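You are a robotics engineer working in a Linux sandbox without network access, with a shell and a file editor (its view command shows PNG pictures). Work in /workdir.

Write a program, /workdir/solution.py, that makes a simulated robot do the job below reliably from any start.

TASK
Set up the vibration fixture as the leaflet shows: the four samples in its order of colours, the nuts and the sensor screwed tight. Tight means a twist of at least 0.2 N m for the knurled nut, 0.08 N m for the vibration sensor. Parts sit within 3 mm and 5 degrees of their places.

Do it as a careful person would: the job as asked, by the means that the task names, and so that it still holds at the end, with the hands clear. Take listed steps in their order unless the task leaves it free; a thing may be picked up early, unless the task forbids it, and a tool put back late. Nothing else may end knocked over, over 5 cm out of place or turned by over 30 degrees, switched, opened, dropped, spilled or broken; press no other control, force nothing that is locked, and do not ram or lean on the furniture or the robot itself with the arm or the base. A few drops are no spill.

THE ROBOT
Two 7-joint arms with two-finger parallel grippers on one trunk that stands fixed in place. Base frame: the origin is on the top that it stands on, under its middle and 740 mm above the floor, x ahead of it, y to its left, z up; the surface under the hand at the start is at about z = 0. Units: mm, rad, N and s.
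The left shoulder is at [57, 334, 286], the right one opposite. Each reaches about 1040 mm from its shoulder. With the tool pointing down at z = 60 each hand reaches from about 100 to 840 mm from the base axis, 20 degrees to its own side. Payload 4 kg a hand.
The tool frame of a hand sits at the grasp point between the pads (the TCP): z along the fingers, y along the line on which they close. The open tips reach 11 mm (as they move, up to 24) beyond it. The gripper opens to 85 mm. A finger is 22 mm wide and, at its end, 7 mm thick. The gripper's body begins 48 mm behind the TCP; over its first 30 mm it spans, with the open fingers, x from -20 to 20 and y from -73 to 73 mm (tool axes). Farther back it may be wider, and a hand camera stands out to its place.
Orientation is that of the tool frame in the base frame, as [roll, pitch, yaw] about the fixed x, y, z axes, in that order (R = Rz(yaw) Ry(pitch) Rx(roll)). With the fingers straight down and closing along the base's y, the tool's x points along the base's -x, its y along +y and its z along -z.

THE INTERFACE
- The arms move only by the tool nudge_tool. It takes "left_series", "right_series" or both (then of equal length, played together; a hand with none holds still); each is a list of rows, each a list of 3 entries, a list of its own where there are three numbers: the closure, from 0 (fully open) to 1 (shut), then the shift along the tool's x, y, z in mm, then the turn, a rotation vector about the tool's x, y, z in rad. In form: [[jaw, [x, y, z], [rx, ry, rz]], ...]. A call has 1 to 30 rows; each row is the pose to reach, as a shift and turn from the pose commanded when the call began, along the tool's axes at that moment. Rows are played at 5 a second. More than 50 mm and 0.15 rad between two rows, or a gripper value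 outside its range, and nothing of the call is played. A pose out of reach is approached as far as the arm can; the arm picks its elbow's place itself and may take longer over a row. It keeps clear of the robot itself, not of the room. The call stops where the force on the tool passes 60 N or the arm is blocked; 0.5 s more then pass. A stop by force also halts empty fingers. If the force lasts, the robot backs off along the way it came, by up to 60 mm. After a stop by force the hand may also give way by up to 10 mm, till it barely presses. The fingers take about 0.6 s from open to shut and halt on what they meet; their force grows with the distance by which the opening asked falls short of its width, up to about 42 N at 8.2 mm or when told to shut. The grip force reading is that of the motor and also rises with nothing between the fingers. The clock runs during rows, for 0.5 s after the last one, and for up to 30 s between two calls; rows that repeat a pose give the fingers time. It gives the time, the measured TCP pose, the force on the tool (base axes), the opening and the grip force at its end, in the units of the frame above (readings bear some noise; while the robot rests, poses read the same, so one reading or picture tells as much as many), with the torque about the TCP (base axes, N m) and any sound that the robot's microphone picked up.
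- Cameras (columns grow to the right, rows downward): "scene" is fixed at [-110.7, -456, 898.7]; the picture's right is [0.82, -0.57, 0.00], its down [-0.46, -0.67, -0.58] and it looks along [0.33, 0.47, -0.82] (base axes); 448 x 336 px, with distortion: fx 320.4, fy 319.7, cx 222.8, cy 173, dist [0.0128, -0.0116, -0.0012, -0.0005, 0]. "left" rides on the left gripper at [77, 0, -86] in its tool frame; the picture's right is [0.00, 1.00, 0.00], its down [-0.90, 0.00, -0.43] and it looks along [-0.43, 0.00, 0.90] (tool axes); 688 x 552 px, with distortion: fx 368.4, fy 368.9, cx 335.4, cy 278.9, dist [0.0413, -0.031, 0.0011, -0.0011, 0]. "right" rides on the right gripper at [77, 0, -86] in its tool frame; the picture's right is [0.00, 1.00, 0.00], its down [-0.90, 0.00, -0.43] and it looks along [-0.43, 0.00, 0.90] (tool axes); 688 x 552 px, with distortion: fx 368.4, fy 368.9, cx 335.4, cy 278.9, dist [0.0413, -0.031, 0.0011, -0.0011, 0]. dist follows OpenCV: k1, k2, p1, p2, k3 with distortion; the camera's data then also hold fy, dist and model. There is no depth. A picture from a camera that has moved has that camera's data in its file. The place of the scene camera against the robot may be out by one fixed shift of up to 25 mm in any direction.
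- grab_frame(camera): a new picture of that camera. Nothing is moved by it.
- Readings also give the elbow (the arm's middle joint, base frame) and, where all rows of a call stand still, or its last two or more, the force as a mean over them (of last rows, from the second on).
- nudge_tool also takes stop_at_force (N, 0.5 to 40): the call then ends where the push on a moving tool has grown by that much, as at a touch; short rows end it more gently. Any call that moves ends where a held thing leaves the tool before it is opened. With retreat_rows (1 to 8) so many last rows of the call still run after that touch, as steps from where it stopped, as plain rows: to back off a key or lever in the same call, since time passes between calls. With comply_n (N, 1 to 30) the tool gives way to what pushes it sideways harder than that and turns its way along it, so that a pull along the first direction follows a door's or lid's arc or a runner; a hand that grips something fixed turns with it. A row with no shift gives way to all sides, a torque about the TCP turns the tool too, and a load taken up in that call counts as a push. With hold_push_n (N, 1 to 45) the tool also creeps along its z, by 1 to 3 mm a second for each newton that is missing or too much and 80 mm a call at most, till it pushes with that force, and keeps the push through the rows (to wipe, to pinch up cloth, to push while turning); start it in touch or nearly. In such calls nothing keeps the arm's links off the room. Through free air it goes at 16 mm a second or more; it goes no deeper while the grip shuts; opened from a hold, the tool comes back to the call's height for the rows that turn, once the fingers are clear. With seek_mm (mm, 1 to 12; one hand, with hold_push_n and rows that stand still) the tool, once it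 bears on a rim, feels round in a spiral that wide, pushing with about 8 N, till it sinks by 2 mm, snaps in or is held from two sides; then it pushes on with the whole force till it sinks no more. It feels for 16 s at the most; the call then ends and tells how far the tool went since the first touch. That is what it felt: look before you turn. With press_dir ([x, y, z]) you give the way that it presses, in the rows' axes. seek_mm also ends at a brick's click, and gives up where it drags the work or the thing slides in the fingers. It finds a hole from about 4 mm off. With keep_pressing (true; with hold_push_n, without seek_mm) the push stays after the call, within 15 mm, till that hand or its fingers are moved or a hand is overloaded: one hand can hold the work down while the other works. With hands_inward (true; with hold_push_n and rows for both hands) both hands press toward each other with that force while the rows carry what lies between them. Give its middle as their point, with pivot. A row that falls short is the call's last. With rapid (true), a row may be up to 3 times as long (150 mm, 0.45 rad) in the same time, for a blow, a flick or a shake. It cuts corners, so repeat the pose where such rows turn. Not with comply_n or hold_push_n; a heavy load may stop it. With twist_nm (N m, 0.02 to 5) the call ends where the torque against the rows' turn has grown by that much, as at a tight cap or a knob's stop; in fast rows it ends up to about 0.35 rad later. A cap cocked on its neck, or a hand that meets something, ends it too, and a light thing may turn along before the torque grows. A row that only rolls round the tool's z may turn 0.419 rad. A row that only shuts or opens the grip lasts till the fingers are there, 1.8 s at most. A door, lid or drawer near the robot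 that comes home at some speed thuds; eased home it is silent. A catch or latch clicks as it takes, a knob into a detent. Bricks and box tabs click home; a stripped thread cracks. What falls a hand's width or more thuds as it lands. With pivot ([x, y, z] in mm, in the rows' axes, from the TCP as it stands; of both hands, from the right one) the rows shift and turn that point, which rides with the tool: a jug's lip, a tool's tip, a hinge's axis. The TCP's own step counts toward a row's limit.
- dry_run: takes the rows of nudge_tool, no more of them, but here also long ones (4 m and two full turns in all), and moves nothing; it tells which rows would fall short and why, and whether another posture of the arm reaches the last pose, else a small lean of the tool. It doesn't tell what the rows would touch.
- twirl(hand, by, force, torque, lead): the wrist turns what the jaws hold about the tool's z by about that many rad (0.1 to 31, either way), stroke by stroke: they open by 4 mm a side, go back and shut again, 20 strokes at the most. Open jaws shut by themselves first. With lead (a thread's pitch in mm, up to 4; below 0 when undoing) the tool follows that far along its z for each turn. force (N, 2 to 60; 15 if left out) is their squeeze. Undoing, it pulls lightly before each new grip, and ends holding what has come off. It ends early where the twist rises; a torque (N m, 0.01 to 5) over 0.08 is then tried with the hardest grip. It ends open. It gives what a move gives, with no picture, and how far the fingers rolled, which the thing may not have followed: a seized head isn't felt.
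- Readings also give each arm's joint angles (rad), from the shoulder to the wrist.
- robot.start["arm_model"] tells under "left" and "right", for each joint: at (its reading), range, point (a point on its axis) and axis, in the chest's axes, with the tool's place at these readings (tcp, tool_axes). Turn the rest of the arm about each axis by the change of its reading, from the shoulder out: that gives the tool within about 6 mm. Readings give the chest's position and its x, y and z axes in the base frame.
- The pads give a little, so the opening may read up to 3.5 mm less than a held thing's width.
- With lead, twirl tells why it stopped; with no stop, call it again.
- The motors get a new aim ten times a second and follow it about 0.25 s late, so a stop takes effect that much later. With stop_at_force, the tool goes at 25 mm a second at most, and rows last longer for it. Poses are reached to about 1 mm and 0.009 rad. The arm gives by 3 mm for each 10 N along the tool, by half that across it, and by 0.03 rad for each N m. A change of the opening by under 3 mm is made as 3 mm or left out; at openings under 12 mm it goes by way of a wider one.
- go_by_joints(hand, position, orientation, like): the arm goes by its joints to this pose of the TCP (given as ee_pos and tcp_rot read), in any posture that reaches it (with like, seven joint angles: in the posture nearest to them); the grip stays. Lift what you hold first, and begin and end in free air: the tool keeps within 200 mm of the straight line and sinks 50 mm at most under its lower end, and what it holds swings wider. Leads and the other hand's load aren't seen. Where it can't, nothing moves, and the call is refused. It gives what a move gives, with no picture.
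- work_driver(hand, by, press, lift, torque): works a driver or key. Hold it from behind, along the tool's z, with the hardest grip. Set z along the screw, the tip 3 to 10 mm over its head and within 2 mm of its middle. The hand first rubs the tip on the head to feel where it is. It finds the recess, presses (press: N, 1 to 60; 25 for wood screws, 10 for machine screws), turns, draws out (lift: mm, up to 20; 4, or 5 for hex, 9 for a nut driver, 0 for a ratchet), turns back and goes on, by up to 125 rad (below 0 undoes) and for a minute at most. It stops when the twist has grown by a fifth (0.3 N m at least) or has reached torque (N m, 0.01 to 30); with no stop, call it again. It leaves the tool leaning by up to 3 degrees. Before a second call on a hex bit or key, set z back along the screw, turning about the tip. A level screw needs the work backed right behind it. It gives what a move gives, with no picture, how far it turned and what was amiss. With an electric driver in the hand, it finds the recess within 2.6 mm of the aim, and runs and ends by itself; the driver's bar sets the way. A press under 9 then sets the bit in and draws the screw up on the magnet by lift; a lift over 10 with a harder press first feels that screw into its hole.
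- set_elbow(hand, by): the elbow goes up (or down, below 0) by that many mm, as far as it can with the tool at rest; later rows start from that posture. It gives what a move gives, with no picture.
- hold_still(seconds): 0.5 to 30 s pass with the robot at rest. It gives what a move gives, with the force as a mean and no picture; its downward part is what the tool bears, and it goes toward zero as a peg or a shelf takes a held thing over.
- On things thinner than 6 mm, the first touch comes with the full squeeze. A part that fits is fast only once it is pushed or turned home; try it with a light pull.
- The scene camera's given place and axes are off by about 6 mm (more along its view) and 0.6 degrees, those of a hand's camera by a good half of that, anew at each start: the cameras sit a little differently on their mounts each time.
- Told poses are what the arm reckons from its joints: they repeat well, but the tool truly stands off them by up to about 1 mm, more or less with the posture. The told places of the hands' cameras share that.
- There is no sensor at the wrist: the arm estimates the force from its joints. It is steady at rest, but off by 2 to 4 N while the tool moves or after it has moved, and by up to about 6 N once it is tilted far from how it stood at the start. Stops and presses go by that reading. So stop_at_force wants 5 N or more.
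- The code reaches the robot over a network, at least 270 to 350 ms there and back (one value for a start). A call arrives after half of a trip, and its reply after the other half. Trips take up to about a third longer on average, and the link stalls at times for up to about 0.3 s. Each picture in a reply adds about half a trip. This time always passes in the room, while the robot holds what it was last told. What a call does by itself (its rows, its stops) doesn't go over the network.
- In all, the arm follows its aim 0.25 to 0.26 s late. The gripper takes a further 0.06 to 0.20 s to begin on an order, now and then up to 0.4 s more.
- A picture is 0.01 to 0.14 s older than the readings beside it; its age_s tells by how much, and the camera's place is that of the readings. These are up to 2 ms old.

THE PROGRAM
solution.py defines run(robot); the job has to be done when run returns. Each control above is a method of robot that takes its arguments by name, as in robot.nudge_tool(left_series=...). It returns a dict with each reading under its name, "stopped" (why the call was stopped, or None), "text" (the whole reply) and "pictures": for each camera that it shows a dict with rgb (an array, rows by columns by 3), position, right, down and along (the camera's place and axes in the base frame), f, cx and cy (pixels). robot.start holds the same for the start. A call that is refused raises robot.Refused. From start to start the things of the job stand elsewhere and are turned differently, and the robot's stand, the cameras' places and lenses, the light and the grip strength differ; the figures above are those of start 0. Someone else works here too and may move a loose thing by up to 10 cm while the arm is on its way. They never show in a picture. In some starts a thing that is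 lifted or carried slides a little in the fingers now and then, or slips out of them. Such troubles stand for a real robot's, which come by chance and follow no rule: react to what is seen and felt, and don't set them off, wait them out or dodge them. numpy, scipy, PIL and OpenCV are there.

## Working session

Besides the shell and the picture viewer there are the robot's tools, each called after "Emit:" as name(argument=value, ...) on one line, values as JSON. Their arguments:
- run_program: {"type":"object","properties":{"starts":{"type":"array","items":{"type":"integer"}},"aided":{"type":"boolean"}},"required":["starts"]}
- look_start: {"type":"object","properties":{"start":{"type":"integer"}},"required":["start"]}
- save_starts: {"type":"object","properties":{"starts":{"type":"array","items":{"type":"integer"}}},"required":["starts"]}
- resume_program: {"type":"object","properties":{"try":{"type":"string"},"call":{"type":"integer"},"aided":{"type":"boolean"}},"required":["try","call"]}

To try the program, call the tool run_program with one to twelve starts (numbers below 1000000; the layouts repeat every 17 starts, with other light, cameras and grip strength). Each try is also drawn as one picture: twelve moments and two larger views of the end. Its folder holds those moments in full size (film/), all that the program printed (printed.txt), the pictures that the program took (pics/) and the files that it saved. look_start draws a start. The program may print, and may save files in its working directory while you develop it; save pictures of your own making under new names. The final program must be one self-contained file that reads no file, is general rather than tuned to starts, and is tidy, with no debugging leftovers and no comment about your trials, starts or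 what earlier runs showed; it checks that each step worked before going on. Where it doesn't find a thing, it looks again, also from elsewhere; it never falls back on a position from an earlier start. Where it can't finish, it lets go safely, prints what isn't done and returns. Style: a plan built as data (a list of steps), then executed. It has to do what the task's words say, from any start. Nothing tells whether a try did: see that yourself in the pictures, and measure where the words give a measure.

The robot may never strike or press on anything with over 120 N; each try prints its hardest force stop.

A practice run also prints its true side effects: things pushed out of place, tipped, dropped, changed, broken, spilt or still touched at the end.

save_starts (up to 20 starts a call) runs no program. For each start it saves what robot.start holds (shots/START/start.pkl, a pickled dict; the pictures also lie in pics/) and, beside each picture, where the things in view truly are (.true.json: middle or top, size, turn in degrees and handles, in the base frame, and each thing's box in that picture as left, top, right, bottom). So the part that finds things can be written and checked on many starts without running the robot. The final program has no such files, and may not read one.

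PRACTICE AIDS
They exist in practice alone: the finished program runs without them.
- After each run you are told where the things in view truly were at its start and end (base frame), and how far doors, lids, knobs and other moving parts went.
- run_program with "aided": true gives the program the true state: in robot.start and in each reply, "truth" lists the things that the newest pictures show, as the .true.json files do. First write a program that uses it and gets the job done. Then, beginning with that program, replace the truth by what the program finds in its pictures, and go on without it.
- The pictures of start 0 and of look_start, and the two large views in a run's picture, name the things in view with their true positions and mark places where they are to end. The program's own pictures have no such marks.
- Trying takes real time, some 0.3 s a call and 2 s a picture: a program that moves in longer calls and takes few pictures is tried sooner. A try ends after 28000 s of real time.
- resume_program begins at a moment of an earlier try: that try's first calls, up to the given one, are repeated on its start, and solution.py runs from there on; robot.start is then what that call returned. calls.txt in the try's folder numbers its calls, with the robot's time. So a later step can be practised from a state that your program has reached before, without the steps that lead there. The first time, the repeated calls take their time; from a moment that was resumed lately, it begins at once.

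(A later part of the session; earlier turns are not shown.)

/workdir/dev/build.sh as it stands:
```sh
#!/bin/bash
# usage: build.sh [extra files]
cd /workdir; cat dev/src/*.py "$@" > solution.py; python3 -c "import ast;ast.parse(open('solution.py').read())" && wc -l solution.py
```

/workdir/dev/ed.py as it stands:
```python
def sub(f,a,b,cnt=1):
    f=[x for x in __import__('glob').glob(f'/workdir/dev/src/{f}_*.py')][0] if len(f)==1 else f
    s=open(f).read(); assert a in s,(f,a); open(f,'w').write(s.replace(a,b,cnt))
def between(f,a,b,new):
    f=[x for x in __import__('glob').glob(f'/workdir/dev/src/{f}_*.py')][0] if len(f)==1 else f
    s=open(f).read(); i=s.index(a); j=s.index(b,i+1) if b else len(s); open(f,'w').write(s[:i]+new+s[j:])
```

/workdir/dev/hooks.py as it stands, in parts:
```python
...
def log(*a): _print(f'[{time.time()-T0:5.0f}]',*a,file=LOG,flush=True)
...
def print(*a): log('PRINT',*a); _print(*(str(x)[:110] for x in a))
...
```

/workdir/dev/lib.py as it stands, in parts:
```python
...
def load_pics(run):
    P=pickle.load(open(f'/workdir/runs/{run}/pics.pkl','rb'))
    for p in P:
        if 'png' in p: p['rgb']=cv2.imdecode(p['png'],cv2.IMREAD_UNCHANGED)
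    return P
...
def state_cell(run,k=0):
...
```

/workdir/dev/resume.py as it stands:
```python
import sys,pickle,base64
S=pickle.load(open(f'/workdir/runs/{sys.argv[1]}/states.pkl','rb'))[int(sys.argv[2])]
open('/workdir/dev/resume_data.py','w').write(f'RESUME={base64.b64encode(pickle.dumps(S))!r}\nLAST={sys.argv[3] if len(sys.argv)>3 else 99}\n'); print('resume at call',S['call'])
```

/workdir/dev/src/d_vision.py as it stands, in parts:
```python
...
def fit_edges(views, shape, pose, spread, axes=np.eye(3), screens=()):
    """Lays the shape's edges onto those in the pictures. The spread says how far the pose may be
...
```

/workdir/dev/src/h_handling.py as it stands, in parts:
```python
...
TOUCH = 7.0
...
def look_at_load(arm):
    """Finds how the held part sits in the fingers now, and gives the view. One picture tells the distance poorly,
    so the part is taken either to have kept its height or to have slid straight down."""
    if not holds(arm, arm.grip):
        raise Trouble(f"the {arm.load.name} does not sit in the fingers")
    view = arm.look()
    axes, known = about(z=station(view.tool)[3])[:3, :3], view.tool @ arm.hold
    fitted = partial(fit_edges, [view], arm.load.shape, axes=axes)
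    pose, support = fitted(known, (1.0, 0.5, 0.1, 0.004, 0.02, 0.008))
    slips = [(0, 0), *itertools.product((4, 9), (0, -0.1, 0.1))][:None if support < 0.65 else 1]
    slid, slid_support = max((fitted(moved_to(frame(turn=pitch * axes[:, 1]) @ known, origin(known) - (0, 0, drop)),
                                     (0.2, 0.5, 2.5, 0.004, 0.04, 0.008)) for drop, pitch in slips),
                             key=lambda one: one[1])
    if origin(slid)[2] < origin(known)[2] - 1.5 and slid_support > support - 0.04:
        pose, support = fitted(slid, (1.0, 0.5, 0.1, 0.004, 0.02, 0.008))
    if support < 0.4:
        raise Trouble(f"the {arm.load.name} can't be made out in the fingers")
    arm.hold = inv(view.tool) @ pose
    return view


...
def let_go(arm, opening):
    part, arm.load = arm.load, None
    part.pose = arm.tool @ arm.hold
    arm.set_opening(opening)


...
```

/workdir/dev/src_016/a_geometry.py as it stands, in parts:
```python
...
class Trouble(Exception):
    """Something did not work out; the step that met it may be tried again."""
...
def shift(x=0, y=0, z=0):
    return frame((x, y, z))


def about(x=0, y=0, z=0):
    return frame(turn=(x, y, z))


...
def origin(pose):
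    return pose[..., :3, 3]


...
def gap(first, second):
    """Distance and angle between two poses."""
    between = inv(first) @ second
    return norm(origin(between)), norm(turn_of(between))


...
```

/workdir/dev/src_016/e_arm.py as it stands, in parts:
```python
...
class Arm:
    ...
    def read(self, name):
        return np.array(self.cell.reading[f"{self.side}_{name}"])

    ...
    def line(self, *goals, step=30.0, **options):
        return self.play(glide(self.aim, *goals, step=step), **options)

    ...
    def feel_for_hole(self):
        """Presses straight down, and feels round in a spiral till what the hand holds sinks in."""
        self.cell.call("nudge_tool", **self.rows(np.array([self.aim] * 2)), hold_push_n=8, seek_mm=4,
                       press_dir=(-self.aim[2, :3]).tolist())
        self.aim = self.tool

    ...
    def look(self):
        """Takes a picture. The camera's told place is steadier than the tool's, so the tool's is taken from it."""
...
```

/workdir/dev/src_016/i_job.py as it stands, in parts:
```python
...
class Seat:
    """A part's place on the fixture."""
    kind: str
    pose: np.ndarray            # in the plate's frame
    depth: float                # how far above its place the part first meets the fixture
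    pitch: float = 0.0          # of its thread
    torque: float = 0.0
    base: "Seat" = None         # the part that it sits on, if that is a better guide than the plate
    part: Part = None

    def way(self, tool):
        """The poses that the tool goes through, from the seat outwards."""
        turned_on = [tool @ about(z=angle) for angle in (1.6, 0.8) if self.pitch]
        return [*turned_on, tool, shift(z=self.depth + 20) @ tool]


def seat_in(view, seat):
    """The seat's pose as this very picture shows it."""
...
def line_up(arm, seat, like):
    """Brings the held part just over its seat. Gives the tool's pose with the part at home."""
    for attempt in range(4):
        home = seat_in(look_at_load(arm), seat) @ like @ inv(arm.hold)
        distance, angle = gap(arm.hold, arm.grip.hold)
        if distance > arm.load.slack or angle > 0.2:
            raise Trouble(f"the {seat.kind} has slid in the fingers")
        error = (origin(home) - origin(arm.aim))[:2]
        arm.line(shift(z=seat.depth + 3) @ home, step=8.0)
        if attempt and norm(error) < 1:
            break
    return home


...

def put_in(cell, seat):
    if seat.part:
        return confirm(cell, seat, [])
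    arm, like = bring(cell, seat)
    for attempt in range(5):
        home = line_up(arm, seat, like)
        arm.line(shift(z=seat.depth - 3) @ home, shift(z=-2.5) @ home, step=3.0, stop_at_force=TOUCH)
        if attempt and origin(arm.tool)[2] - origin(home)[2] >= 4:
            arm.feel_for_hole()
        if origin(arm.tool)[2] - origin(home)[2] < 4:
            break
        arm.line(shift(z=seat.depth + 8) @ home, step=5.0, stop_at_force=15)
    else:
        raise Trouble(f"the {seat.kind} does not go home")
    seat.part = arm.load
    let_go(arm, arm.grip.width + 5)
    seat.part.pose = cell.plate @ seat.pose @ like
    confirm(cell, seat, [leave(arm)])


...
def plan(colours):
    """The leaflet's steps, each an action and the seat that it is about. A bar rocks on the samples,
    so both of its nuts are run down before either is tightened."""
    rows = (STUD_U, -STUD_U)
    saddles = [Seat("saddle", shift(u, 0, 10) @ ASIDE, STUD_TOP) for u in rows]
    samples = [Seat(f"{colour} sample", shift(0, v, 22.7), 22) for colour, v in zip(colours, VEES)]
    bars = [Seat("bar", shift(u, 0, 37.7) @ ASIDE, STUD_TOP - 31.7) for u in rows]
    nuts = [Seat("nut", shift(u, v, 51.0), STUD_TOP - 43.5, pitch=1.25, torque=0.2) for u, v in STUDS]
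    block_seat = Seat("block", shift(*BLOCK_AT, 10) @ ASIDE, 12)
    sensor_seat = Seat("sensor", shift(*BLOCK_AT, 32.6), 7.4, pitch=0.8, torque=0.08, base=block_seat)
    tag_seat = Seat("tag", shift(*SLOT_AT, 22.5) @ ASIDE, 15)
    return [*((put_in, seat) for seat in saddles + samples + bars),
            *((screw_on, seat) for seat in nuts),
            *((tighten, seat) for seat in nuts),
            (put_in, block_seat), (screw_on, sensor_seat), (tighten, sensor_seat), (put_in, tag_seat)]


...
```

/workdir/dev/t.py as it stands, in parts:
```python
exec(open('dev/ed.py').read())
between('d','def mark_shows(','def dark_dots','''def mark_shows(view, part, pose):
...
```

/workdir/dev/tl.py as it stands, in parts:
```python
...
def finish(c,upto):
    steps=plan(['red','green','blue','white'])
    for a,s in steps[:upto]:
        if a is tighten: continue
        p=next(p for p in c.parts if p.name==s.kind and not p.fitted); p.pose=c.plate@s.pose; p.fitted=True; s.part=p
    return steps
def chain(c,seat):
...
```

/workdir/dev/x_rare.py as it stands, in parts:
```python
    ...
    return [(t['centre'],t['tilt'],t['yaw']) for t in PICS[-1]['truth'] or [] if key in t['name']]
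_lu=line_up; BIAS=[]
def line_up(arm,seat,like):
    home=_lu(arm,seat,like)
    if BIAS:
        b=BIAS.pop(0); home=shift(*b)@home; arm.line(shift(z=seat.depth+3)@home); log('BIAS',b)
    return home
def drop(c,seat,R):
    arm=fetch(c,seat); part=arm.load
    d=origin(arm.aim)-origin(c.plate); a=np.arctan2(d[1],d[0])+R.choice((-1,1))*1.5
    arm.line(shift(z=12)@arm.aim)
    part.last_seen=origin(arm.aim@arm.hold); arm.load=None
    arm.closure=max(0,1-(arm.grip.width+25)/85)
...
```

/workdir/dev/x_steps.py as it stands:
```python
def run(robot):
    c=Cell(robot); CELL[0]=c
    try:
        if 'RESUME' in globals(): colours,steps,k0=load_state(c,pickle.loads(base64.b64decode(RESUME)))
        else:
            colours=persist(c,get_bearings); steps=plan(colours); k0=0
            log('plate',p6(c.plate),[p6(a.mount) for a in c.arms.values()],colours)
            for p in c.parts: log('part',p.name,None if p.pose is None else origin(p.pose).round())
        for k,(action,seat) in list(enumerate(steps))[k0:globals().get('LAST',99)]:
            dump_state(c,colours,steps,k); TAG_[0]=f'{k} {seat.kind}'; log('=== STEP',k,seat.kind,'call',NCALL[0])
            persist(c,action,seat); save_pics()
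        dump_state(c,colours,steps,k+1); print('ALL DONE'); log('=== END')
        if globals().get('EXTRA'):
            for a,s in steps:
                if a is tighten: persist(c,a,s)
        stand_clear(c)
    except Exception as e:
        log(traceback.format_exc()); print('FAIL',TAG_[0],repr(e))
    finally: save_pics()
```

```bash
cd /workdir && cat dev/t3.py dev/tl.py; python3 - <<'E'
exec(open('dev/ed.py').read())
sub('h','''    slips = [(0, 0), *itertools.product((4, 9), (0, -0.1, 0.1))][:None if support < 0.65 else 1]
''','''    merit = support - 0.04 * norm(origin(pose) - origin(known))
    slips = [(0, 0), *itertools.product((4, 9), (0, -0.1, 0.1))][:None if merit < 0.63 else 1]
''')
sub('h','slid_support > support - 0.04:','slid_support > merit - 0.03:')
sub('i','''    base: "Seat" = None  ''','''    guided: bool = True         # whether the fixture holds the part all round
    base: "Seat" = None  ''')
sub('i','''def put_in(cell, seat):''','''def sits_true(arm, seat, like):
    """With the held part on its seat, its height is known, and so the camera tells well where it is."""
    view = arm.look()
    home = seat_in(view, seat) @ like
    pose, support = fit_edges([view], arm.load.shape, home, (2.5, 0.5, 0.1, 0.004, 0.01, 0.008), home[:3, :3])
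    if support > 0.4:
        arm.hold = inv(view.tool) @ pose
    return support > 0.4 and gap(home, pose)[0] < 1.5


def goes_home(arm, seat, like, feel):
    """Lowers the held part onto its seat, if so asked feeling for the way in, and tells whether it is at home."""
    home = line_up(arm, seat, like)
    touched = arm.line(shift(z=seat.depth - 3) @ home, shift(z=-2.5) @ home, step=3.0, stop_at_force=TOUCH)
    if feel and seat.guided and origin(arm.tool)[2] - origin(home)[2] >= 4:
        arm.feel_for_hole()
    if origin(arm.tool)[2] - origin(home)[2] < (4 if seat.guided else 8):
        if seat.guided or sits_true(arm, seat, like):
            return True
    arm.line(shift(z=seat.depth + 8) @ home, step=5.0, stop_at_force=15)
    return False


def put_in(cell, seat):''')
between('i','''    for attempt in range(5):
        home = line_up(arm, seat, like)
        arm.line(shift(z=seat.depth - 3)''','''    seat.part = arm.load
    let_go(arm, arm.grip.width + 5)''','''    if not any(goes_home(arm, seat, like, feel=attempt > 0) for attempt in range(5)):
        raise Trouble(f"the {seat.kind} does not go home")
''')
sub('i','    touched = arm.line(shift(z=seat.depth - 3)','    arm.line(shift(z=seat.depth - 3)')
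sub('i','shift(0, v, 22.7), 22)','shift(0, v, 22.7), 22, guided=False)')
E
sed -n '/^def sits_true/,/^# -----/p' dev/src/i_job.py
```

```text
exec(open('dev/lib.py').read())
def finish(c,upto):
    steps=plan(['red','green','blue','white'])
    for a,s in steps[:upto]:
        if a is tighten: continue
        p=next(p for p in c.parts if p.name==s.kind and not p.fitted); p.pose=c.plate@s.pose; p.fitted=True; s.part=p
    return steps
def chain(c,seat):
    for _ in range(4):
        t=time.time()
        try: p,m=next_move(c,seat)
        except Trouble as e: print('   ',e,f'{time.time()-t:.0f}s'); return
        print('   ',round(m.cost,1),m.arm.side,p.grips.index(m.grip) if m.grip in p.grips else ('pinch',m.grip.width,m.grip.cost),None if m.stop is None else (origin(m.stop),m.stop[2,:3]),f'{time.time()-t:.0f}s')
        if m.stop is None: break
        p.pose=m.stop; p.handled=True
if __name__=='__main__':
  c=state_cell('015_start3',19); s=c.parts[-1]; steps=finish(c,17)
  G=pinches(s); print(len(G))
  for arm in c.arms.values():
    r=on_table(arm,s,s.pose,G)
    print(arm.side,[(round(g.width,1),round(g.cost,1),round(x.cost,1),round(x.opening,1)) for g,x in r.items()])
  chain(c,steps[17][1])
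  for i in range(1,4):
    c=state_cell('015_start3',19); steps=finish(c,16); b=next(p for p in c.parts if p.name=='block'); b.handled=True
    b.pose=shift(400,-250)@about(z=0.4)@b.rests[i]; print('block rest',i); chain(c,steps[16][1])
  for yaw in (0,1.5,3,4.5):
    c=state_cell('015_start3',19); steps=finish(c,19); b=next(p for p in c.parts if p.name=='tag'); b.handled=True; c.holder=b.pose; b.seen_as=b.shape
    b.pose=shift(*origin(c.holder)[:2])@shift(-10,50)@about(z=yaw)@b.rests[1]; print('tag flat',yaw); chain(c,steps[19][1])
exec(open('dev/lib.py').read())
def finish(c,upto):
    steps=plan(['red','green','blue','white'])
    for a,s in steps[:upto]:
        if a is tighten: continue
        p=next(p for p in c.parts if p.name==s.kind and not p.fitted); p.pose=c.plate@s.pose; p.fitted=True; s.part=p
    return steps
def chain(c,seat):
    for _ in range(4):
        t=time.time()
        try: p,m=next_move(c,seat)
        except Trouble as e: print('   ',e,f'{time.time()-t:.0f}s'); return
        print('   ',round(m.cost,1),m.arm.side,p.grips.index(m.grip) if m.grip in p.grips else ('pinch',m.grip.width,m.grip.cost),None if m.stop is None else (origin(m.stop),m.stop[2,:3]),f'{time.time()-t:.0f}s')
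        if m.stop is None: break
        p.pose=m.stop; p.handled=True
def sits_true(arm, seat, like):
    """With the held part on its seat, its height is known, and so the camera tells well where it is."""
    view = arm.look()
    home = seat_in(view, seat) @ like
    pose, support = fit_edges([view], arm.load.shape, home, (2.5, 0.5, 0.1, 0.004, 0.01, 0.008), home[:3, :3])
    if support > 0.4:
        arm.hold = inv(view.tool) @ pose
    return support > 0.4 and gap(home, pose)[0] < 1.5


def goes_home(arm, seat, like, feel):
    """Lowers the held part onto its seat, if so asked feeling for the way in, and tells whether it is at home."""
    home = line_up(arm, seat, like)
    arm.line(shift(z=seat.depth - 3) @ home, shift(z=-2.5) @ home, step=3.0, stop_at_force=TOUCH)
    if feel and seat.guided and origin(arm.tool)[2] - origin(home)[2] >= 4:
        arm.feel_for_hole()
    if origin(arm.tool)[2] - origin(home)[2] < (4 if seat.guided else 8):
        if seat.guided or sits_true(arm, seat, like):
            return True
    arm.line(shift(z=seat.depth + 8) @ home, step=5.0, stop_at_force=15)
    return False


def put_in(cell, seat):
    if seat.part:
        return confirm(cell, seat, [])
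    arm, like = bring(cell, seat)
    if not any(goes_home(arm, seat, like, feel=attempt > 0) for attempt in range(5)):
        raise Trouble(f"the {seat.kind} does not go home")
    seat.part = arm.load
    let_go(arm, arm.grip.width + 5)
    seat.part.pose = cell.plate @ seat.pose @ like
    confirm(cell, seat, [leave(arm)])


# ---------------------------------------------------------------------------------------------
```

```bash
cd /workdir && python3 - <<'E'
exec(open('dev/ed.py').read())
sub('i','gap(home, pose)[0] < 1.5','gap(home, pose)[0] < 1.7')
sub('i','''    for _ in range(4):
        home = line_up(arm, seat, like)
        arm.line(shift(z=seat.depth - 5) @ home, step=1.5, stop_at_force=TOUCH)
''','''    for attempt in range(4):
        home = line_up(arm, seat, like)
        arm.line(shift(z=seat.depth - 5) @ home, step=1.5, stop_at_force=TOUCH)
        if attempt % 2:
            arm.feel_for_hole()
''')
open('dev/x_bias.py','w').write('''
_lu=line_up; BIAS=[]
def line_up(arm,seat,like):
    home=_lu(arm,seat,like)
    b=BIASES.get(TAG_[0].split()[0])
    if b is not None:
        home=shift(*b)@home; arm.line(shift(z=seat.depth+3)@home); log('BIAS',b)
    return home
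BIASES={'8':(2.0,0),'9':(-1.2,2.0),'10':(0,1.3),'17':(1.5,-1.0)}
TRIES=2
''')
E
cat > dev/t5.py <<'E'
exec(open('dev/tl.py').read())
for i in (3,4):
  for yaw in (0.4,1.9):
    c=state_cell('017_start2',0); steps=finish(c,16); b=next(p for p in c.parts if p.name=='block'); b.handled=True
    b.pose=shift(420,100)@about(z=yaw)@b.rests[i]; print('block rest',i); chain(c,steps[16][1])
E
python3 dev/t5.py; python3 dev/resume.py 017_start2 8 11; dev/build.sh dev/hooks.py dev/resume_data.py dev/x_bias.py dev/x_steps.py; grep -n "STEP" runs/017_start2/log.txt
```

```text
block rest 3
    18.9 left ('pinch', np.float64(31.175555358337036), 0.25) (array([320.32, 110.61,  23.  ]), array([-1.,  0.,  0.])) 11s
    10.3 right 4 (array([240.38,  30.55,  10.  ]), array([0., 0., 1.])) 5s
    1.4 left 1 None 0s
block rest 3
    no hand can get at the block 30s
block rest 4
    18.0 right ('pinch', np.float64(24.000000000000004), 0.25) (array([ 200.71, -449.48,   23.  ]), array([-1.,  0.,  0.])) 10s
    9.7 left 9 (array([240.38,  30.55,  10.  ]), array([0., 0., 1.])) 4s
    1.4 left 1 None 0s
block rest 4
    18.7 left ('pinch', np.float64(46.00000000000001), 0.25) (array([320.32, 110.61,  12.  ]), array([0., 1., 0.])) 11s
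    10.1 left 16 (array([240.38,  30.55,  10.  ]), array([0., 0., 1.])) 6s
    1.4 left 1 None 0s
resume at call 276
2206 solution.py
88:[  203] === STEP 0 saddle call 96
131:[  260] === STEP 1 saddle call 117
174:[  298] === STEP 2 red sample call 138
227:[  344] === STEP 3 blue sample call 164
270:[  379] === STEP 4 white sample call 185
326:[  418] === STEP 5 green sample call 209
371:[  459] === STEP 6 bar call 232
416:[  503] === STEP 7 bar call 255
459:[  542] === STEP 8 nut call 276
609:[  754] === STEP 9 nut call 373
723:[  928] === STEP 10 nut call 445
892:[ 1168] === STEP 11 nut call 547
1052:[ 1406] === STEP 12 nut call 644
1105:[ 1539] === STEP 13 nut call 678
1166:[ 1716] === STEP 14 nut call 717
1204:[ 1812] === STEP 15 nut call 742
1263:[ 2040] === STEP 16 block call 779
1310:[ 2084] === STEP 17 sensor call 805
1492:[ 2306] === STEP 18 sensor call 901
1549:[ 2387] === STEP 19 tag call 933
```

Emit:
resume_program(try="017_start2", call=276, aided=true)

```text
start 2: the program ran to its end; ended at 1174 s after 300 calls; force stops 0; side effects: none; picture: runs/018_start2/film.png
truly, at the start (base frame, mm): vee saddle middle [345.0, -167.0, 10.0], turned -92.0 degrees; clamp bar middle [170.0, 84.0, 6.0], turned 2.0 degrees; vee saddle middle [310.0, -11.0, 10.0], turned -5.0 degrees; clamp bar middle [80.0, 195.0, 6.0], turned -38.0 degrees; red mated pair middle [181.0, -498.0, 13.0], turned -113.0 degrees; blue mated pair middle [356.0, -337.0, 13.0], turned -99.0 degrees; white mated pair middle [215.0, -633.0, 13.0], turned 35.0 degrees; green mated pair middle [440.0, -580.0, 13.0], turned 158.0 degrees; sensor block middle [343.0, -573.0, 14.0], turned -108.0 degrees; lot tag middle [354.0, -480.0, 31.0], turned -106.0 degrees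; knurled nut middle [103.0, -95.0, 8.0], turned 147.0 degrees; knurled nut middle [91.0, -199.0, 8.0], turned 92.0 degrees; knurled nut middle [114.0, -580.0, 8.0], turned -1.0 degrees; vibration sensor middle [6.0, -489.0, 9.0], turned 136.0 degrees; leaflet middle [537.0, -54.0, 133.0], turned -88.0 degrees
truly, at the end (base frame, mm): vee saddle middle [218.0, -199.0, 28.0], turned -90.0 degrees; clamp bar middle [217.0, -200.0, 56.0], turned -90.0 degrees; vee saddle middle [282.0, -199.0, 28.0], turned -90.0 degrees; clamp bar middle [282.0, -200.0, 56.0], turned 90.0 degrees; red mated pair middle [249.0, -136.0, 41.0], turned -90.0 degrees; blue mated pair middle [249.0, -178.0, 41.0], turned -90.0 degrees; white mated pair middle [250.0, -220.0, 41.0], turned 90.0 degrees; green mated pair middle [250.0, -262.0, 41.0], turned -90.0 degrees; sensor block middle [343.0, -573.0, 14.0], turned -108.0 degrees; lot tag middle [354.0, -480.0, 31.0], turned -106.0 degrees; knurled nut middle [104.0, -31.0, 8.0], turned 148.0 degrees; knurled nut middle [218.0, -104.0, 69.0], turned -138.0 degrees; knurled nut middle [282.0, -104.0, 69.0], turned -63.0 degrees; knurled nut middle [282.0, -296.0, 69.0], turned -119.0 degrees; vibration sensor middle [6.0, -489.0, 9.0], turned 136.0 degrees
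Mishap: the nut was not between the fingers as it should be
ALL DONE
```

```bash
cd /workdir && grep -n "BIAS\|seek\|hold_push\|STEP\|TROUBLE\|stop_at_force': 7" runs/018_start2/log.txt | cut -c1-520
```

```text
1:[  339] === STEP 8 nut call 276
18:[  359] < TROUBLE take the nut was not between the fingers as it should be
62:[  392] BIAS (2.0, 0)
63:[  394] 313 nudge l6 {'stop_at_force': 7.0} t=593 [ 284.  -104.9   99.4] F [ 0.7 -1.4  2.5] M [ 0.33 -0.04  0.03] w 25.9 q   stopped in row 6 (left hand): the force on the tool changed by as much as was asked; 
64:[  399] 314 nudge l7 {'hold_push_n': 7.0} t=597 [ 283.5 -106.3   99.5] F [-1.9 -0.4  7.6] M [ 0.07 -0.1   0.06] w 25.9 q [0.688, 0.761, -0.663, 1.646, 0.553, 0.918, 1.749] 
81:[  409] BIAS (2.0, 0)
82:[  410] 322 nudge l6 {'stop_at_force': 7.0} t=608 [ 283.8 -104.2   99.5] F [-2.2  0.3  1.8] M [-0.1  -0.43 -0.06] w 25.9 q   stopped in row 5 (left hand): the force on the tool changed by as much as was asked; 
83:[  420] 323 nudge l2 {'hold_push_n': 8, 'seek_mm': 4, 'press_dir': [-0.009999833334166913, 0.0005926239226683103, 0.9999498248063126]} t=618 [ 281.9 -103.3   95.7] F [-0.9 -1.2  1.2] M [ 0.27 -0.15  0.  ] w 25.9 q   the left tool went since the first touch: [-2.1, 0.6, -3.8] stopped in row 2 (left hand): it sank and bears again, or is held from two sides; the commanded pose is now the measured one
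84:[  424] 324 nudge l5 {'hold_push_n': 7.0} t=621 [ 282.7 -103.9   95.3] F [0.5 0.3 7.6] M [0.07 0.18 0.1 ] w 25.9 q  
179:[  550] === STEP 9 nut call 387
216:[  584] BIAS (-1.2, 2.0)
217:[  586] 408 nudge r6 {'stop_at_force': 7.0} t=797 [ 280.4 -292.9   99.6] F [ 0.2  1.1 -0.4] M [-0.21 -0.06  0.16] w 25.2 q   stopped in row 6 (right hand): the force on the tool changed by as much as was asked; 
218:[  595] 409 nudge r12 {'hold_push_n': 7.0} t=804 [ 281.7 -296.7   94.7] F [  2.1 -10.4   4.7] M [-0.12  0.14  0.2 ] w 25.2 q [0.815, 0.284, 0.78, 2.531, -0.435, 0.422, -1.306] 
307:[  731] === STEP 10 nut call 469
337:[  773] 487 nudge r16 {'stop_at_force': 7.0} t=980 [249.5  22.4  26.8] F [ 1.4 -1.5  0.4] M [0.37 0.18 0.34] w 25.9 q [0.48, 0.894, -0.049, 2.023, -1.079, 0.845, -0.307]  stopped in row 16 (right hand): the force on the tool changed by as much as was asked; 
381:[  802] BIAS (0, 1.3)
382:[  804] 508 nudge r6 {'stop_at_force': 7.0} t=1013 [ 218.2 -102.5   99.1] F [-1.1 -0.7 -1.1] M [ 0.07 -0.15  0.19] w 25.9 q   stopped in row 5 (right hand): the force on the tool changed by as much as was asked; 
383:[  810] 509 nudge r7 {'hold_push_n': 7.0} t=1017 [ 218.1 -103.7   95.6] F [-1.  -3.7 10.5] M [-0.33 -0.07  0.13] w 25.9 q [1.501, 0.372, 0.698, 2.361, -0.473, 0.545, -1.84] 
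```

```bash
cd /workdir && rm -rf runs/013* runs/014_start{10,12,14,2,3,4,6,7,8,9} runs/018*; dev/build.sh dev/hooks.py dev/x_steps.py
```

```text
2194 solution.py
```

Emit:
run_program(starts=[1,5,7,8,15,16], aided=true)

```text
start 1: the program ran to its end; ended at 2088 s after 984 calls; force stops 0; side effects: none; picture: runs/019_start1/film.png
truly, at the start (base frame, mm): vee saddle middle [274.0, 233.0, 10.0], turned -15.0 degrees; clamp bar middle [288.0, 352.0, 6.0], turned -2.0 degrees; vee saddle middle [241.0, 301.0, 10.0], turned -1.0 degrees; clamp bar middle [324.0, 446.0, 6.0], turned 5.0 degrees; red mated pair middle [377.0, -396.0, 13.0], turned 85.0 degrees; blue mated pair middle [425.0, -198.0, 13.0], turned 176.0 degrees; white mated pair middle [310.0, -322.0, 13.0], turned -86.0 degrees; green mated pair middle [315.0, -162.0, 13.0], turned -31.0 degrees; sensor block middle [29.0, -188.0, 14.0], turned 172.0 degrees; lot tag middle [447.0, -319.0, 31.0], turned -82.0 degrees; knurled nut middle [141.0, -349.0, 8.0], turned -98.0 degrees; knurled nut middle [135.0, -257.0, 8.0], turned -113.0 degrees; knurled nut middle [433.0, -48.0, 8.0], turned -55.0 degrees; knurled nut middle [146.0, -110.0, 8.0], turned -84.0 degrees; vibration sensor middle [100.0, 4.0, 9.0], turned -113.0 degrees; tag holder middle [447.0, -319.0, 12.0], turned -82.0 degrees
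truly, at the end (base frame, mm): vee saddle middle [332.0, 51.0, 28.0], turned 90.0 degrees; clamp bar middle [267.0, 51.0, 55.0], turned -90.0 degrees; vee saddle middle [268.0, 51.0, 28.0], turned -90.0 degrees; clamp bar middle [332.0, 51.0, 55.0], turned -90.0 degrees; red mated pair middle [300.0, 114.0, 40.0], turned 90.0 degrees; blue mated pair middle [299.0, 72.0, 40.0], turned -90.0 degrees; white mated pair middle [299.0, 30.0, 40.0], turned -90.0 degrees; green mated pair middle [300.0, -12.0, 40.0], turned -90.0 degrees; sensor block middle [214.0, 95.0, 32.0], turned -89.0 degrees; lot tag middle [210.0, 0.0, 41.0], turned -90.0 degrees; knurled nut middle [268.0, -46.0, 69.0], turned -139.0 degrees; knurled nut middle [268.0, 146.0, 69.0], turned 179.0 degrees; knurled nut middle [332.0, -46.0, 69.0], turned -98.0 degrees; knurled nut middle [332.0, 146.0, 69.0], turned -122.0 degrees; vibration sensor middle [214.0, 95.0, 55.0], turned 61.0 degrees
Mishap: the saddle is no longer where it was
Mishap: the blue sample was not between the fingers as it should be
Mishap: the bar is no longer where it was
Mishap: the left hand finds no way to [ 136. -255.   92.]
Mishap: the left hand finds no way to [ 157. -338.   91.]
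Mishap: the left hand finds no way to [ 165. -324.   87.]
ALL DONE

start 5: the program ran to its end; ended at 1857 s after 891 calls; force stops 0; side effects: none; picture: runs/019_start5/film.png
truly, at the start (base frame, mm): vee saddle middle [189.0, 212.0, 10.0], turned 178.0 degrees; clamp bar middle [321.0, 346.0, 6.0], turned -1.0 degrees; vee saddle middle [272.0, 285.0, 10.0], turned -1.0 degrees; clamp bar middle [229.0, 444.0, 6.0], turned -165.0 degrees; red mated pair middle [277.0, -201.0, 13.0], turned -16.0 degrees; blue mated pair middle [33.0, -177.0, 13.0], turned -40.0 degrees; white mated pair middle [482.0, -281.0, 13.0], turned -176.0 degrees; green mated pair middle [381.0, -395.0, 13.0], turned -72.0 degrees; sensor block middle [405.0, 136.0, 14.0], turned 154.0 degrees; lot tag middle [390.0, -300.0, 31.0], turned -80.0 degrees; knurled nut middle [406.0, -92.0, 8.0], turned 107.0 degrees; knurled nut middle [77.0, -25.0, 8.0], turned -83.0 degrees; knurled nut middle [116.0, 36.0, 8.0], turned 28.0 degrees; knurled nut middle [253.0, -315.0, 8.0], turned 115.0 degrees; vibration sensor middle [136.0, -263.0, 9.0], turned 55.0 degrees; tag holder middle [390.0, -300.0, 12.0], turned -80.0 degrees
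truly, at the end (base frame, mm): vee saddle middle [332.0, 51.0, 28.0], turned 90.0 degrees; clamp bar middle [332.0, 51.0, 55.0], turned 90.0 degrees; vee saddle middle [268.0, 51.0, 28.0], turned -90.0 degrees; clamp bar middle [268.0, 50.0, 55.0], turned 90.0 degrees; red mated pair middle [300.0, 114.0, 40.0], turned 90.0 degrees; blue mated pair middle [299.0, 72.0, 40.0], turned 90.0 degrees; white mated pair middle [300.0, 30.0, 40.0], turned 90.0 degrees; green mated pair middle [300.0, -12.0, 40.0], turned -90.0 degrees; sensor block middle [214.0, 95.0, 32.0], turned 91.0 degrees; lot tag middle [210.0, -1.0, 41.0], turned -90.0 degrees; knurled nut middle [332.0, 146.0, 69.0], turned 15.0 degrees; knurled nut middle [268.0, -46.0, 69.0], turned -66.0 degrees; knurled nut middle [268.0, 146.0, 69.0], turned -49.0 degrees; knurled nut middle [332.0, -46.0, 69.0], turned 129.0 degrees; vibration sensor middle [214.0, 95.0, 55.0], turned 62.0 degrees
Mishap: the saddle is no longer where it was
Mishap: the saddle is no longer where it was
Mishap: the bar is no longer where it was
ALL DONE

start 7: the program ran to its end; ended at 2268 s after 1038 calls; force stops 0; side effects: none; picture: runs/019_start7/film.png
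truly, at the start (base frame, mm): vee saddle middle [234.0, 208.0, 10.0], turned -163.0 degrees; clamp bar middle [327.0, 333.0, 6.0], turned 0.0 degrees; vee saddle middle [321.0, 293.0, 10.0], turned 0.0 degrees; clamp bar middle [286.0, 486.0, 6.0], turned -161.0 degrees; red mated pair middle [252.0, -180.0, 13.0], turned -11.0 degrees; blue mated pair middle [214.0, -314.0, 13.0], turned 142.0 degrees; white mated pair middle [280.0, -435.0, 13.0], turned 97.0 degrees; green mated pair middle [355.0, -170.0, 13.0], turned -75.0 degrees; sensor block middle [428.0, 115.0, 14.0], turned 58.0 degrees; lot tag middle [337.0, -297.0, 31.0], turned -63.0 degrees; knurled nut middle [404.0, -31.0, 8.0], turned 132.0 degrees; knurled nut middle [116.0, -60.0, 8.0], turned -40.0 degrees; knurled nut middle [-7.0, -259.0, 8.0], turned -30.0 degrees; knurled nut middle [401.0, -87.0, 8.0], turned 100.0 degrees; vibration sensor middle [406.0, -334.0, 9.0], turned 137.0 degrees; leaflet middle [574.0, 142.0, 133.0], turned -88.0 degrees
truly, at the end (base frame, mm): vee saddle middle [332.0, 51.0, 28.0], turned 90.0 degrees; clamp bar middle [332.0, 51.0, 55.0], turned 90.0 degrees; vee saddle middle [268.0, 51.0, 28.0], turned 90.0 degrees; clamp bar middle [268.0, 51.0, 55.0], turned 90.0 degrees; red mated pair middle [301.0, 114.0, 40.0], turned 90.0 degrees; blue mated pair middle [300.0, 72.0, 40.0], turned 90.0 degrees; white mated pair middle [300.0, 30.0, 40.0], turned 90.0 degrees; green mated pair middle [300.0, -12.0, 40.0], turned -90.0 degrees; sensor block middle [214.0, 95.0, 32.0], turned 90.0 degrees; lot tag middle [209.0, 0.0, 41.0], turned -90.0 degrees; knurled nut middle [332.0, 146.0, 69.0], turned 70.0 degrees; knurled nut middle [332.0, -46.0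, 69.0], turned -74.0 degrees; knurled nut middle [268.0, 146.0, 69.0], turned -87.0 degrees; knurled nut middle [268.0, -46.0, 69.0], turned 178.0 degrees; vibration sensor middle [214.0, 95.0, 55.0], turned 60.0 degrees
Mishap: the saddle is no longer where it was
Mishap: the red sample is no longer where it was
Mishap: the right arm stopped in row 5 (right hand): the held thing left the tool; the commanded pose is now t
Mishap: the left arm stopped in row 7 (left hand): the held thing left the tool; the commanded pose is now the
Mishap: the left arm stopped in row 6 (left hand): the held thing left the tool; the commanded pose is now the
Mishap: the nut is no longer where it was
Mishap: the nut is no longer where it was
Mishap: the nut was not between the fingers as it should be
Mishap: the right arm stopped in row 5 (right hand): the held thing left the tool; the commanded pose is now t
Mishap: the nut can't be taken as planned
Mishap: the right arm stopped in row 6 (right hand): the held thing left the tool; the commanded pose is now t
ALL DONE

start 8: the program ran to its end; ended at 1305 s after 572 calls; force stops 0; side effects: none; picture: runs/019_start8/film.png
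truly, at the start (base frame, mm): vee saddle middle [237.0, 268.0, 10.0], turned 159.0 degrees; clamp bar middle [281.0, 408.0, 6.0], turned -3.0 degrees; vee saddle middle [260.0, 341.0, 10.0], turned 0.0 degrees; clamp bar middle [258.0, 581.0, 6.0], turned -13.0 degrees; red mated pair middle [43.0, -130.0, 13.0], turned -144.0 degrees; blue mated pair middle [324.0, -242.0, 13.0], turned 164.0 degrees; white mated pair middle [177.0, -37.0, 13.0], turned -93.0 degrees; green mated pair middle [211.0, -107.0, 13.0], turned -77.0 degrees; sensor block middle [371.0, 128.0, 14.0], turned 160.0 degrees; lot tag middle [246.0, -227.0, 31.0], turned -68.0 degrees; knurled nut middle [361.0, 67.0, 8.0], turned -178.0 degrees; knurled nut middle [136.0, -219.0, 8.0], turned 114.0 degrees; knurled nut middle [355.0, 6.0, 8.0], turned -103.0 degrees; vibration sensor middle [276.0, -398.0, 9.0], turned -86.0 degrees; leaflet middle [524.0, 199.0, 133.0], turned -91.0 degrees; tag holder middle [246.0, -227.0, 12.0], turned -68.0 degrees
truly, at the end (base frame, mm): vee saddle middle [282.0, 101.0, 28.0], turned 90.0 degrees; clamp bar middle [281.0, 408.0, 6.0], turned -3.0 degrees; vee saddle middle [218.0, 101.0, 28.0], turned -90.0 degrees; clamp bar middle [258.0, 581.0, 6.0], turned -13.0 degrees; red mated pair middle [250.0, 164.0, 41.0], turned -90.0 degrees; blue mated pair middle [250.0, 122.0, 41.0], turned -90.0 degrees; white mated pair middle [177.0, -37.0, 13.0], turned -93.0 degrees; green mated pair middle [211.0, -107.0, 13.0], turned -77.0 degrees; sensor block middle [371.0, 128.0, 14.0], turned 160.0 degrees; lot tag middle [246.0, -227.0, 31.0], turned -68.0 degrees; knurled nut middle [361.0, 67.0, 8.0], turned -178.0 degrees; knurled nut middle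 [159.0, -272.0, 8.0], turned 105.0 degrees; knurled nut middle [136.0, -219.0, 8.0], turned 114.0 degrees; knurled nut middle [355.0, 6.0, 8.0], turned -103.0 degrees; vibration sensor middle [276.0, -398.0, 9.0], turned -86.0 degrees; leaflet middle [524.0, 199.0, 133.0], turned -91.0 degrees
Mishap: no hand can get at the white sample
Mishap: no hand can get at the white sample
Mishap: no hand can get at the white sample
Mishap: no hand can get at the white sample
Mishap: no hand can get at the white sample
Mishap: no hand can get at the white sample
Mishap: no hand can get at the white sample
Mishap: no hand can get at the white sample
FAIL 4 white sample Trouble('8 tries have failed')

start 15: the program ran to its end; ended at 2202 s after 1001 calls; force stops 0; side effects: none; picture: runs/019_start15/film.png
truly, at the start (base frame, mm): vee saddle middle [304.0, 356.0, 10.0], turned -156.0 degrees; clamp bar middle [206.0, 180.0, 6.0], turned 5.0 degrees; vee saddle middle [260.0, 86.0, 10.0], turned -9.0 degrees; clamp bar middle [328.0, 249.0, 6.0], turned 170.0 degrees; red mated pair middle [-5.0, -196.0, 13.0], turned -124.0 degrees; blue mated pair middle [177.0, -446.0, 13.0], turned 99.0 degrees; white mated pair middle [316.0, -573.0, 13.0], turned -141.0 degrees; green mated pair middle [198.0, -350.0, 13.0], turned -117.0 degrees; sensor block middle [423.0, -301.0, 14.0], turned 166.0 degrees; lot tag middle [317.0, -446.0, 31.0], turned -63.0 degrees; knurled nut middle [86.0, -111.0, 8.0], turned -176.0 degrees; knurled nut middle [399.0, -362.0, 8.0], turned -43.0 degrees; knurled nut middle [359.0, -267.0, 8.0], turned -88.0 degrees; vibration sensor middle [-21.0, -330.0, 9.0], turned -146.0 degrees; leaflet middle [492.0,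 -26.0, 133.0], turned -91.0 degrees; tag holder middle [317.0, -446.0, 12.0], turned -63.0 degrees
truly, at the end (base frame, mm): vee saddle middle [218.0, -99.0, 28.0], turned -90.0 degrees; clamp bar middle [218.0, -100.0, 55.0], turned 90.0 degrees; vee saddle middle [282.0, -99.0, 28.0], turned 90.0 degrees; clamp bar middle [282.0, -99.0, 55.0], turned 90.0 degrees; red mated pair middle [249.0, -36.0, 40.0], turned -90.0 degrees; blue mated pair middle [249.0, -78.0, 40.0], turned -90.0 degrees; white mated pair middle [250.0, -120.0, 40.0], turned -90.0 degrees; green mated pair middle [249.0, -162.0, 40.0], turned -90.0 degrees; sensor block middle [164.0, -55.0, 32.0], turned 89.0 degrees; lot tag middle [160.0, -149.0, 41.0], turned 90.0 degrees; knurled nut middle [218.0, -4.0, 69.0], turned 158.0 degrees; knurled nut middle [218.0, -196.0, 69.0], turned 163.0 degrees; knurled nut middle [282.0, -4.0, 69.0], turned 7.0 degrees; knurled nut middle [282.0, -196.0, 69.0], turned -88.0 degrees; vibration sensor middle [164.0, -55.0, 55.0], turned -2.0 degrees
Mishap: the white sample was not between the fingers as it should be
Mishap: the sensor is no longer where it was
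ALL DONE

start 16: the program ran to its end; ended at 1915 s after 904 calls; force stops 0; side effects: none; picture: runs/019_start16/film.png
truly, at the start (base frame, mm): vee saddle middle [224.0, 272.0, 10.0], turned 41.0 degrees; clamp bar middle [537.0, 311.0, 6.0], turned -45.0 degrees; vee saddle middle [456.0, 290.0, 10.0], turned -60.0 degrees; clamp bar middle [606.0, 350.0, 6.0], turned -35.0 degrees; red mated pair middle [231.0, -91.0, 13.0], turned -132.0 degrees; blue mated pair middle [-24.0, 104.0, 13.0], turned 151.0 degrees; white mated pair middle [126.0, -143.0, 13.0], turned -40.0 degrees; green mated pair middle [-76.0, -153.0, 13.0], turned 36.0 degrees; sensor block middle [-101.0, -17.0, 14.0], turned -39.0 degrees; lot tag middle [152.0, -257.0, 31.0], turned -127.0 degrees; knurled nut middle [441.0, 33.0, 8.0], turned -76.0 degrees; knurled nut middle [30.0, -140.0, 8.0], turned -15.0 degrees; knurled nut middle [238.0, -202.0, 8.0], turned 151.0 degrees; vibration sensor middle [307.0, -90.0, 9.0], turned -61.0 degrees; leaflet middle [559.0, -57.0, 133.0], turned -133.0 degrees; tag holder middle [152.0, -257.0, 12.0], turned -127.0 degrees
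truly, at the end (base frame, mm): vee saddle middle [341.0, 84.0, 28.0], turned 45.0 degrees; clamp bar middle [296.0, 129.0, 55.0], turned -135.0 degrees; vee saddle middle [296.0, 129.0, 28.0], turned -135.0 degrees; clamp bar middle [341.0, 84.0, 55.0], turned -135.0 degrees; red mated pair middle [362.0, 152.0, 40.0], turned -135.0 degrees; blue mated pair middle [331.0, 124.0, 40.0], turned -135.0 degrees; white mated pair middle [303.0, 92.0, 40.0], turned 45.0 degrees; green mated pair middle [274.0, 62.0, 40.0], turned -135.0 degrees; sensor block middle [289.0, 199.0, 32.0], turned 44.0 degrees; lot tag middle [220.0, 134.0, 41.0], turned -135.0 degrees; knurled nut middle [228.0, 61.0, 69.0], turned -75.0 degrees; knurled nut middle [363.0, 197.0, 69.0], turned 151.0 degrees; knurled nut middle [273.0, 16.0, 69.0], turned 15.0 degrees; vibration sensor middle [289.0, 199.0, 55.0], turned -47.0 degrees
Mishap: the right arm stopped in row 6 (right hand): the held thing left the tool; the commanded pose is now t
ALL DONE
```

```bash
cd /workdir; awk '/=== STEP 3 /,/=== STEP 4 /' runs/019_start16/log.txt | cut -c1-200; python3 - <<'E'
exec(open('dev/lib.py').read())
P=load_pics('019_start16')
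last=None
for i,p in enumerate(P):
    for t in p['truth'] or []:
        if 'blue' in t['name'] and (last is None or norm(np.array(t['centre'])-last)>0.4): print(i,p['tag'],t['centre'],t['yaw'],t['tilt']); last=np.array(t['centre'])
E
```

```text
[  338] === STEP 3 blue sample call 162
[  339]   move cost 0.3 stop False 0s
[  339] > take right blue sample [-26. 105.  13.] grip 2
[  343] 164 nudge r19  t=341 [-17.8 117.8  95.3] F [-1.2 -0.2 -0.7] M [-0.01 -0.15  0.04] w 85.1 q [1.637, 0.726, -0.017, 1.555, -0.14, 1.075, -0.51] 
[  344] 165 PIC 42 right
[  344]     fit sample [-0.3  -1.07  0.  ] [ 0.    0.   -0.07] 0.87
[  344]     sure blue sample 0.81 moved 1.1
[  344]     fit sample [-0.29  0.17  0.  ] [0.   0.   0.01] 0.87
[  344]     sure blue sample 0.80 moved 1.1
[  346] 166 nudge r2  t=343 [-17.5 117.9  95.5] F [-1.2 -0.3 -0.5] M [ 0.01 -0.16  0.03] w 42.4 q  
[  348] 167 nudge r14 {'stop_at_force': 10.0} t=347 [-23.4 108.1  32.8] F [ 1.2 -1.6 -0.9] M [0.11 0.28 0.02] w 42.4 q [1.641, 0.817, -0.031, 1.63, -0.148, 0.909, -0.501] 
[  350] 168 PIC 43 right
[  350]     fit sample [-0.18 -0.3  -0.17] [0. 0. 0.] 0.76
[  352] 169 nudge r2  t=349 [-23.4 108.1  33. ] F [ 0.6 -1.3 -0.7] M [ 0.24  0.26 -0.03] w 26.9 q  
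[  354] 170 nudge r6  t=351 [-16.1 118.   97.7] F [-0.7  0.  -0.6] M [ 0.02 -0.04  0.1 ] w 0.0 q   stopped in row 6 (right hand): the held thing left the tool; the commanded pose is now the measured o
[  354] < TROUBLE take the right arm stopped in row 6 (right hand): the held thing left the tool; the commanded pose is now the measured one
[  354] PRINT Mishap: the right arm stopped in row 6 (right hand): the held thing left the tool; the commanded pose is now the measured one
[  354] > recover 
[  355] 171 nudge r2  t=352 [-16.1 118.   97.6] F [-0.6 -0.1 -0.9] M [ 0.02 -0.03  0.1 ] w 0.0 q  
[  357] 172 nudge r4 {'stop_at_force': 15} t=354 [-16.4 118.3 118.3] F [ 0.6  0.1 -2.1] M [-0.13 -0.1   0.03] w 0.0 q  
[  358] 173 nudge r4  t=355 [-10.7 127.1 162.1] F [ 1.   0.7 -1.1] M [-0.12  0.15 -0.16] w 0.0 q  
[  360] 174 nudge r2  t=357 [-10.8 126.9 161.3] F [ 1.   0.6 -1. ] M [-0.1   0.16 -0.17] w 84.8 q  
[  361] 176 nudge r3  t=359 [ -1.2 146.1 241.8] F [-1.1 -0.1  0.4] M [-0.01 -0.47  0.11] w 84.8 q  
[  363] 177 PIC 44 right
[  363]     fit sample [ 0.9  -0.04  0.  ] [ 0.    0.   -0.07] 0.91
[  363]   SEARCH [('blue sample', [-105.0, 212.0, 13.0])]
[  363]   move cost 0.9 stop False 0s
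[  363] > take right blue sample [-105.  212.   13.] grip 1
[  366] 179 nudge r5  t=363 [-104.5  212.2   95.5] F [0.9 0.1 1. ] M [ 0.03 -0.1  -0.18] w 84.8 q  
[  367] 180 PIC 45 right
[  368]     fit sample [-0.05 -0.59  0.  ] [ 0.    0.   -0.05] 0.80
[  368]     sure blue sample 0.80 moved 0.6
[  368]     fit sample [-0.05 -0.59  0.  ] [ 0.    0.   -0.11] 0.80
[  368]     sure blue sample 0.80 moved 0.6
[  369] 181 nudge r2  t=366 [-104.1  211.7   95.5] F [ 0.5 -0.6  1.5] M [0.1  0.04 0.07] w 42.4 q  
[  372] 182 nudge r14 {'stop_at_force': 10.0} t=369 [-103.9  211.2   30.8] F [-0.4  0.5  1.3] M [-0.11 -0.24  0.21] w 42.4 q [1.756, 0.916, -0.192, 1.379, 0.194, 0.871, -1.075] 
[  373] 183 PIC 46 right
[  373]     fit sample [ 0.26 -0.65 -0.18] [ 0.  0. -0.] 0.82
[  374] 184 nudge r2  t=371 [-103.9  211.2   31.2] F [-0.5  0.6  1.5] M [-0.11 -0.25  0.21] w 26.9 q  
[  377] 185 nudge r6  t=374 [-104.1  211.2   96.4] F [ 0.9 -0.1 -1.2] M [-0.21  0.07 -0.04] w 26.9 q  
[  378] 186 PIC 47 right
[  378]     fit sample [-0.16  0.19 -0.05] [-0.1   0.5  -0.06] 0.74
[  378]     fit sample [ 0.06  0.18 -0.37] [-0.1   0.37 -0.05] 0.74
[  378]   HOLD [0.06 0.19 0.24] [0.1  0.5  0.06] true-est blue mated pair [1.41 0.47 0.32] tilt 134
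[  385] 188 nudge r22  t=380 [311.   90.3 152.8] F [-1.5  0.5 -0.7] M [-0.34 -0.25 -0.15] w 26.9 q [1.145, 0.574, 0.182, 1.599, -0.12, 0.977, -1.496] 
[  387] 189 nudge r4  t=382 [332.1 120.1 103.5] F [ 0.1 -1.5 -1. ] M [ 0.17 -0.02 -0.08] w 26.9 q  
[  387] > line_up 
[  389] 190 PIC 48 right
[  389]     fit sample [-0.01  0.04 -0.01] [-0.08  0.04  0.01] 0.67
[  389]     fit sample [ 0.02  0.04 -0.07] [-0.08  0.03  0.01] 0.68
[  389]   HOLD [0.07 0.23 0.26] [0.17 0.55 0.05] true-est blue mated pair [ 1.15 -1.2  -0.18] tilt 135
[  389]     fit PLATE [-0.91 -0.29 -0.55] [ 0.09  0.05 -0.  ] 0.95
[  391] 191 nudge r3  t=385 [332.4 121.4  83.7] F [-0.7  0.4 -0.4] M [-0.14 -0.17  0.04] w 26.9 q  
[  392] 192 PIC 49 right
[  392]     fit sample [ 0.02  0.01 -0.01] [-0.06  0.02 -0.01] 0.69
[  392]     fit sample [ 0.04  0.02 -0.05] [-0.06 -0.03 -0.01] 0.69
[  392]   HOLD [0.05 0.24 0.27] [0.23 0.57 0.06] true-est blue mated pair [ 1.44 -1.59  0.09] tilt 135
[  392]     fit PLATE [-0.86 -0.58 -0.23] [ 0.04  0.01 -0.01] 0.98
[  394] 193 nudge r1  t=386 [331.4 121.8  83.1] F [-0.4 -0.8 -0.3] M [ 0.03 -0.24  0.  ] w 26.9 q  
[  397] 194 nudge r10 {'stop_at_force': 7.0} t=389 [332.  121.9  58.4] F [-1.5 -0.3  4.7] M [-0.3  -0.27  0.03] w 26.9 q [1.145, 0.787, 0.204, 1.548, -0.206, 0.824, -1.641] 
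[  398] 195 PIC 50 right
[  398]     fit PLATE [-0.95 -0.63 -0.29] [ 0.05  0.08 -0.01] 0.96
[  398]     fit sample [ 0.97 -0.42  0.03] [-0.08  0.01  0.13] 0.71
[  402] 196 nudge r2  t=391 [331.9 121.8  58.4] F [-2.2  0.3  0.2] M [-0.25 -0.39 -0.11] w 31.7 q  
[  402] > leave 
[  404] 197 nudge r3 {'stop_at_force': 15} t=393 [331.5 121.9  69.9] F [-0.8  1.1  0.6] M [-0.17 -0.08 -0.01] w 31.7 q  
[  405] 198 nudge r4  t=395 [331.7 121.6 131.7] F [-0.8 -0.6 -0.4] M [-0.08 -0.13  0.28] w 31.7 q  
[  406] 199 nudge r2  t=396 [331.6 121.8 132.4] F [-1.1 -0.9 -0.5] M [ 0.17 -0.17  0.1 ] w 85.1 q  
[  407] 200 PIC 51 right
[  407] > confirm 
[  407]     fit PLATE [-1.   -0.44 -0.19] [ 0.11  0.06 -0.03] 0.84
[  407]     fit sample [-0.71  0.83  0.41] [ 0.05 -0.05 -0.05] 0.84
[  407] === STEP 4 white sample call 200
0  [-24.0, 104.0, 13.0] 151.0 0
44 3 blue sample [-103.0, 211.0, 13.0] -37.0 135
47 3 blue sample [-103.0, 212.0, 78.0] -37.0 134
48 3 blue sample [333.0, 120.0, 86.0] -135.0 135
49 3 blue sample [334.0, 121.0, 66.0] -135.0 135
50 3 blue sample [333.0, 122.0, 41.0] -135.0 135
140 12 nut [331.0, 124.0, 41.0] -135.0 128
152 14 nut [331.0, 124.0, 40.0] -135.0 127
```

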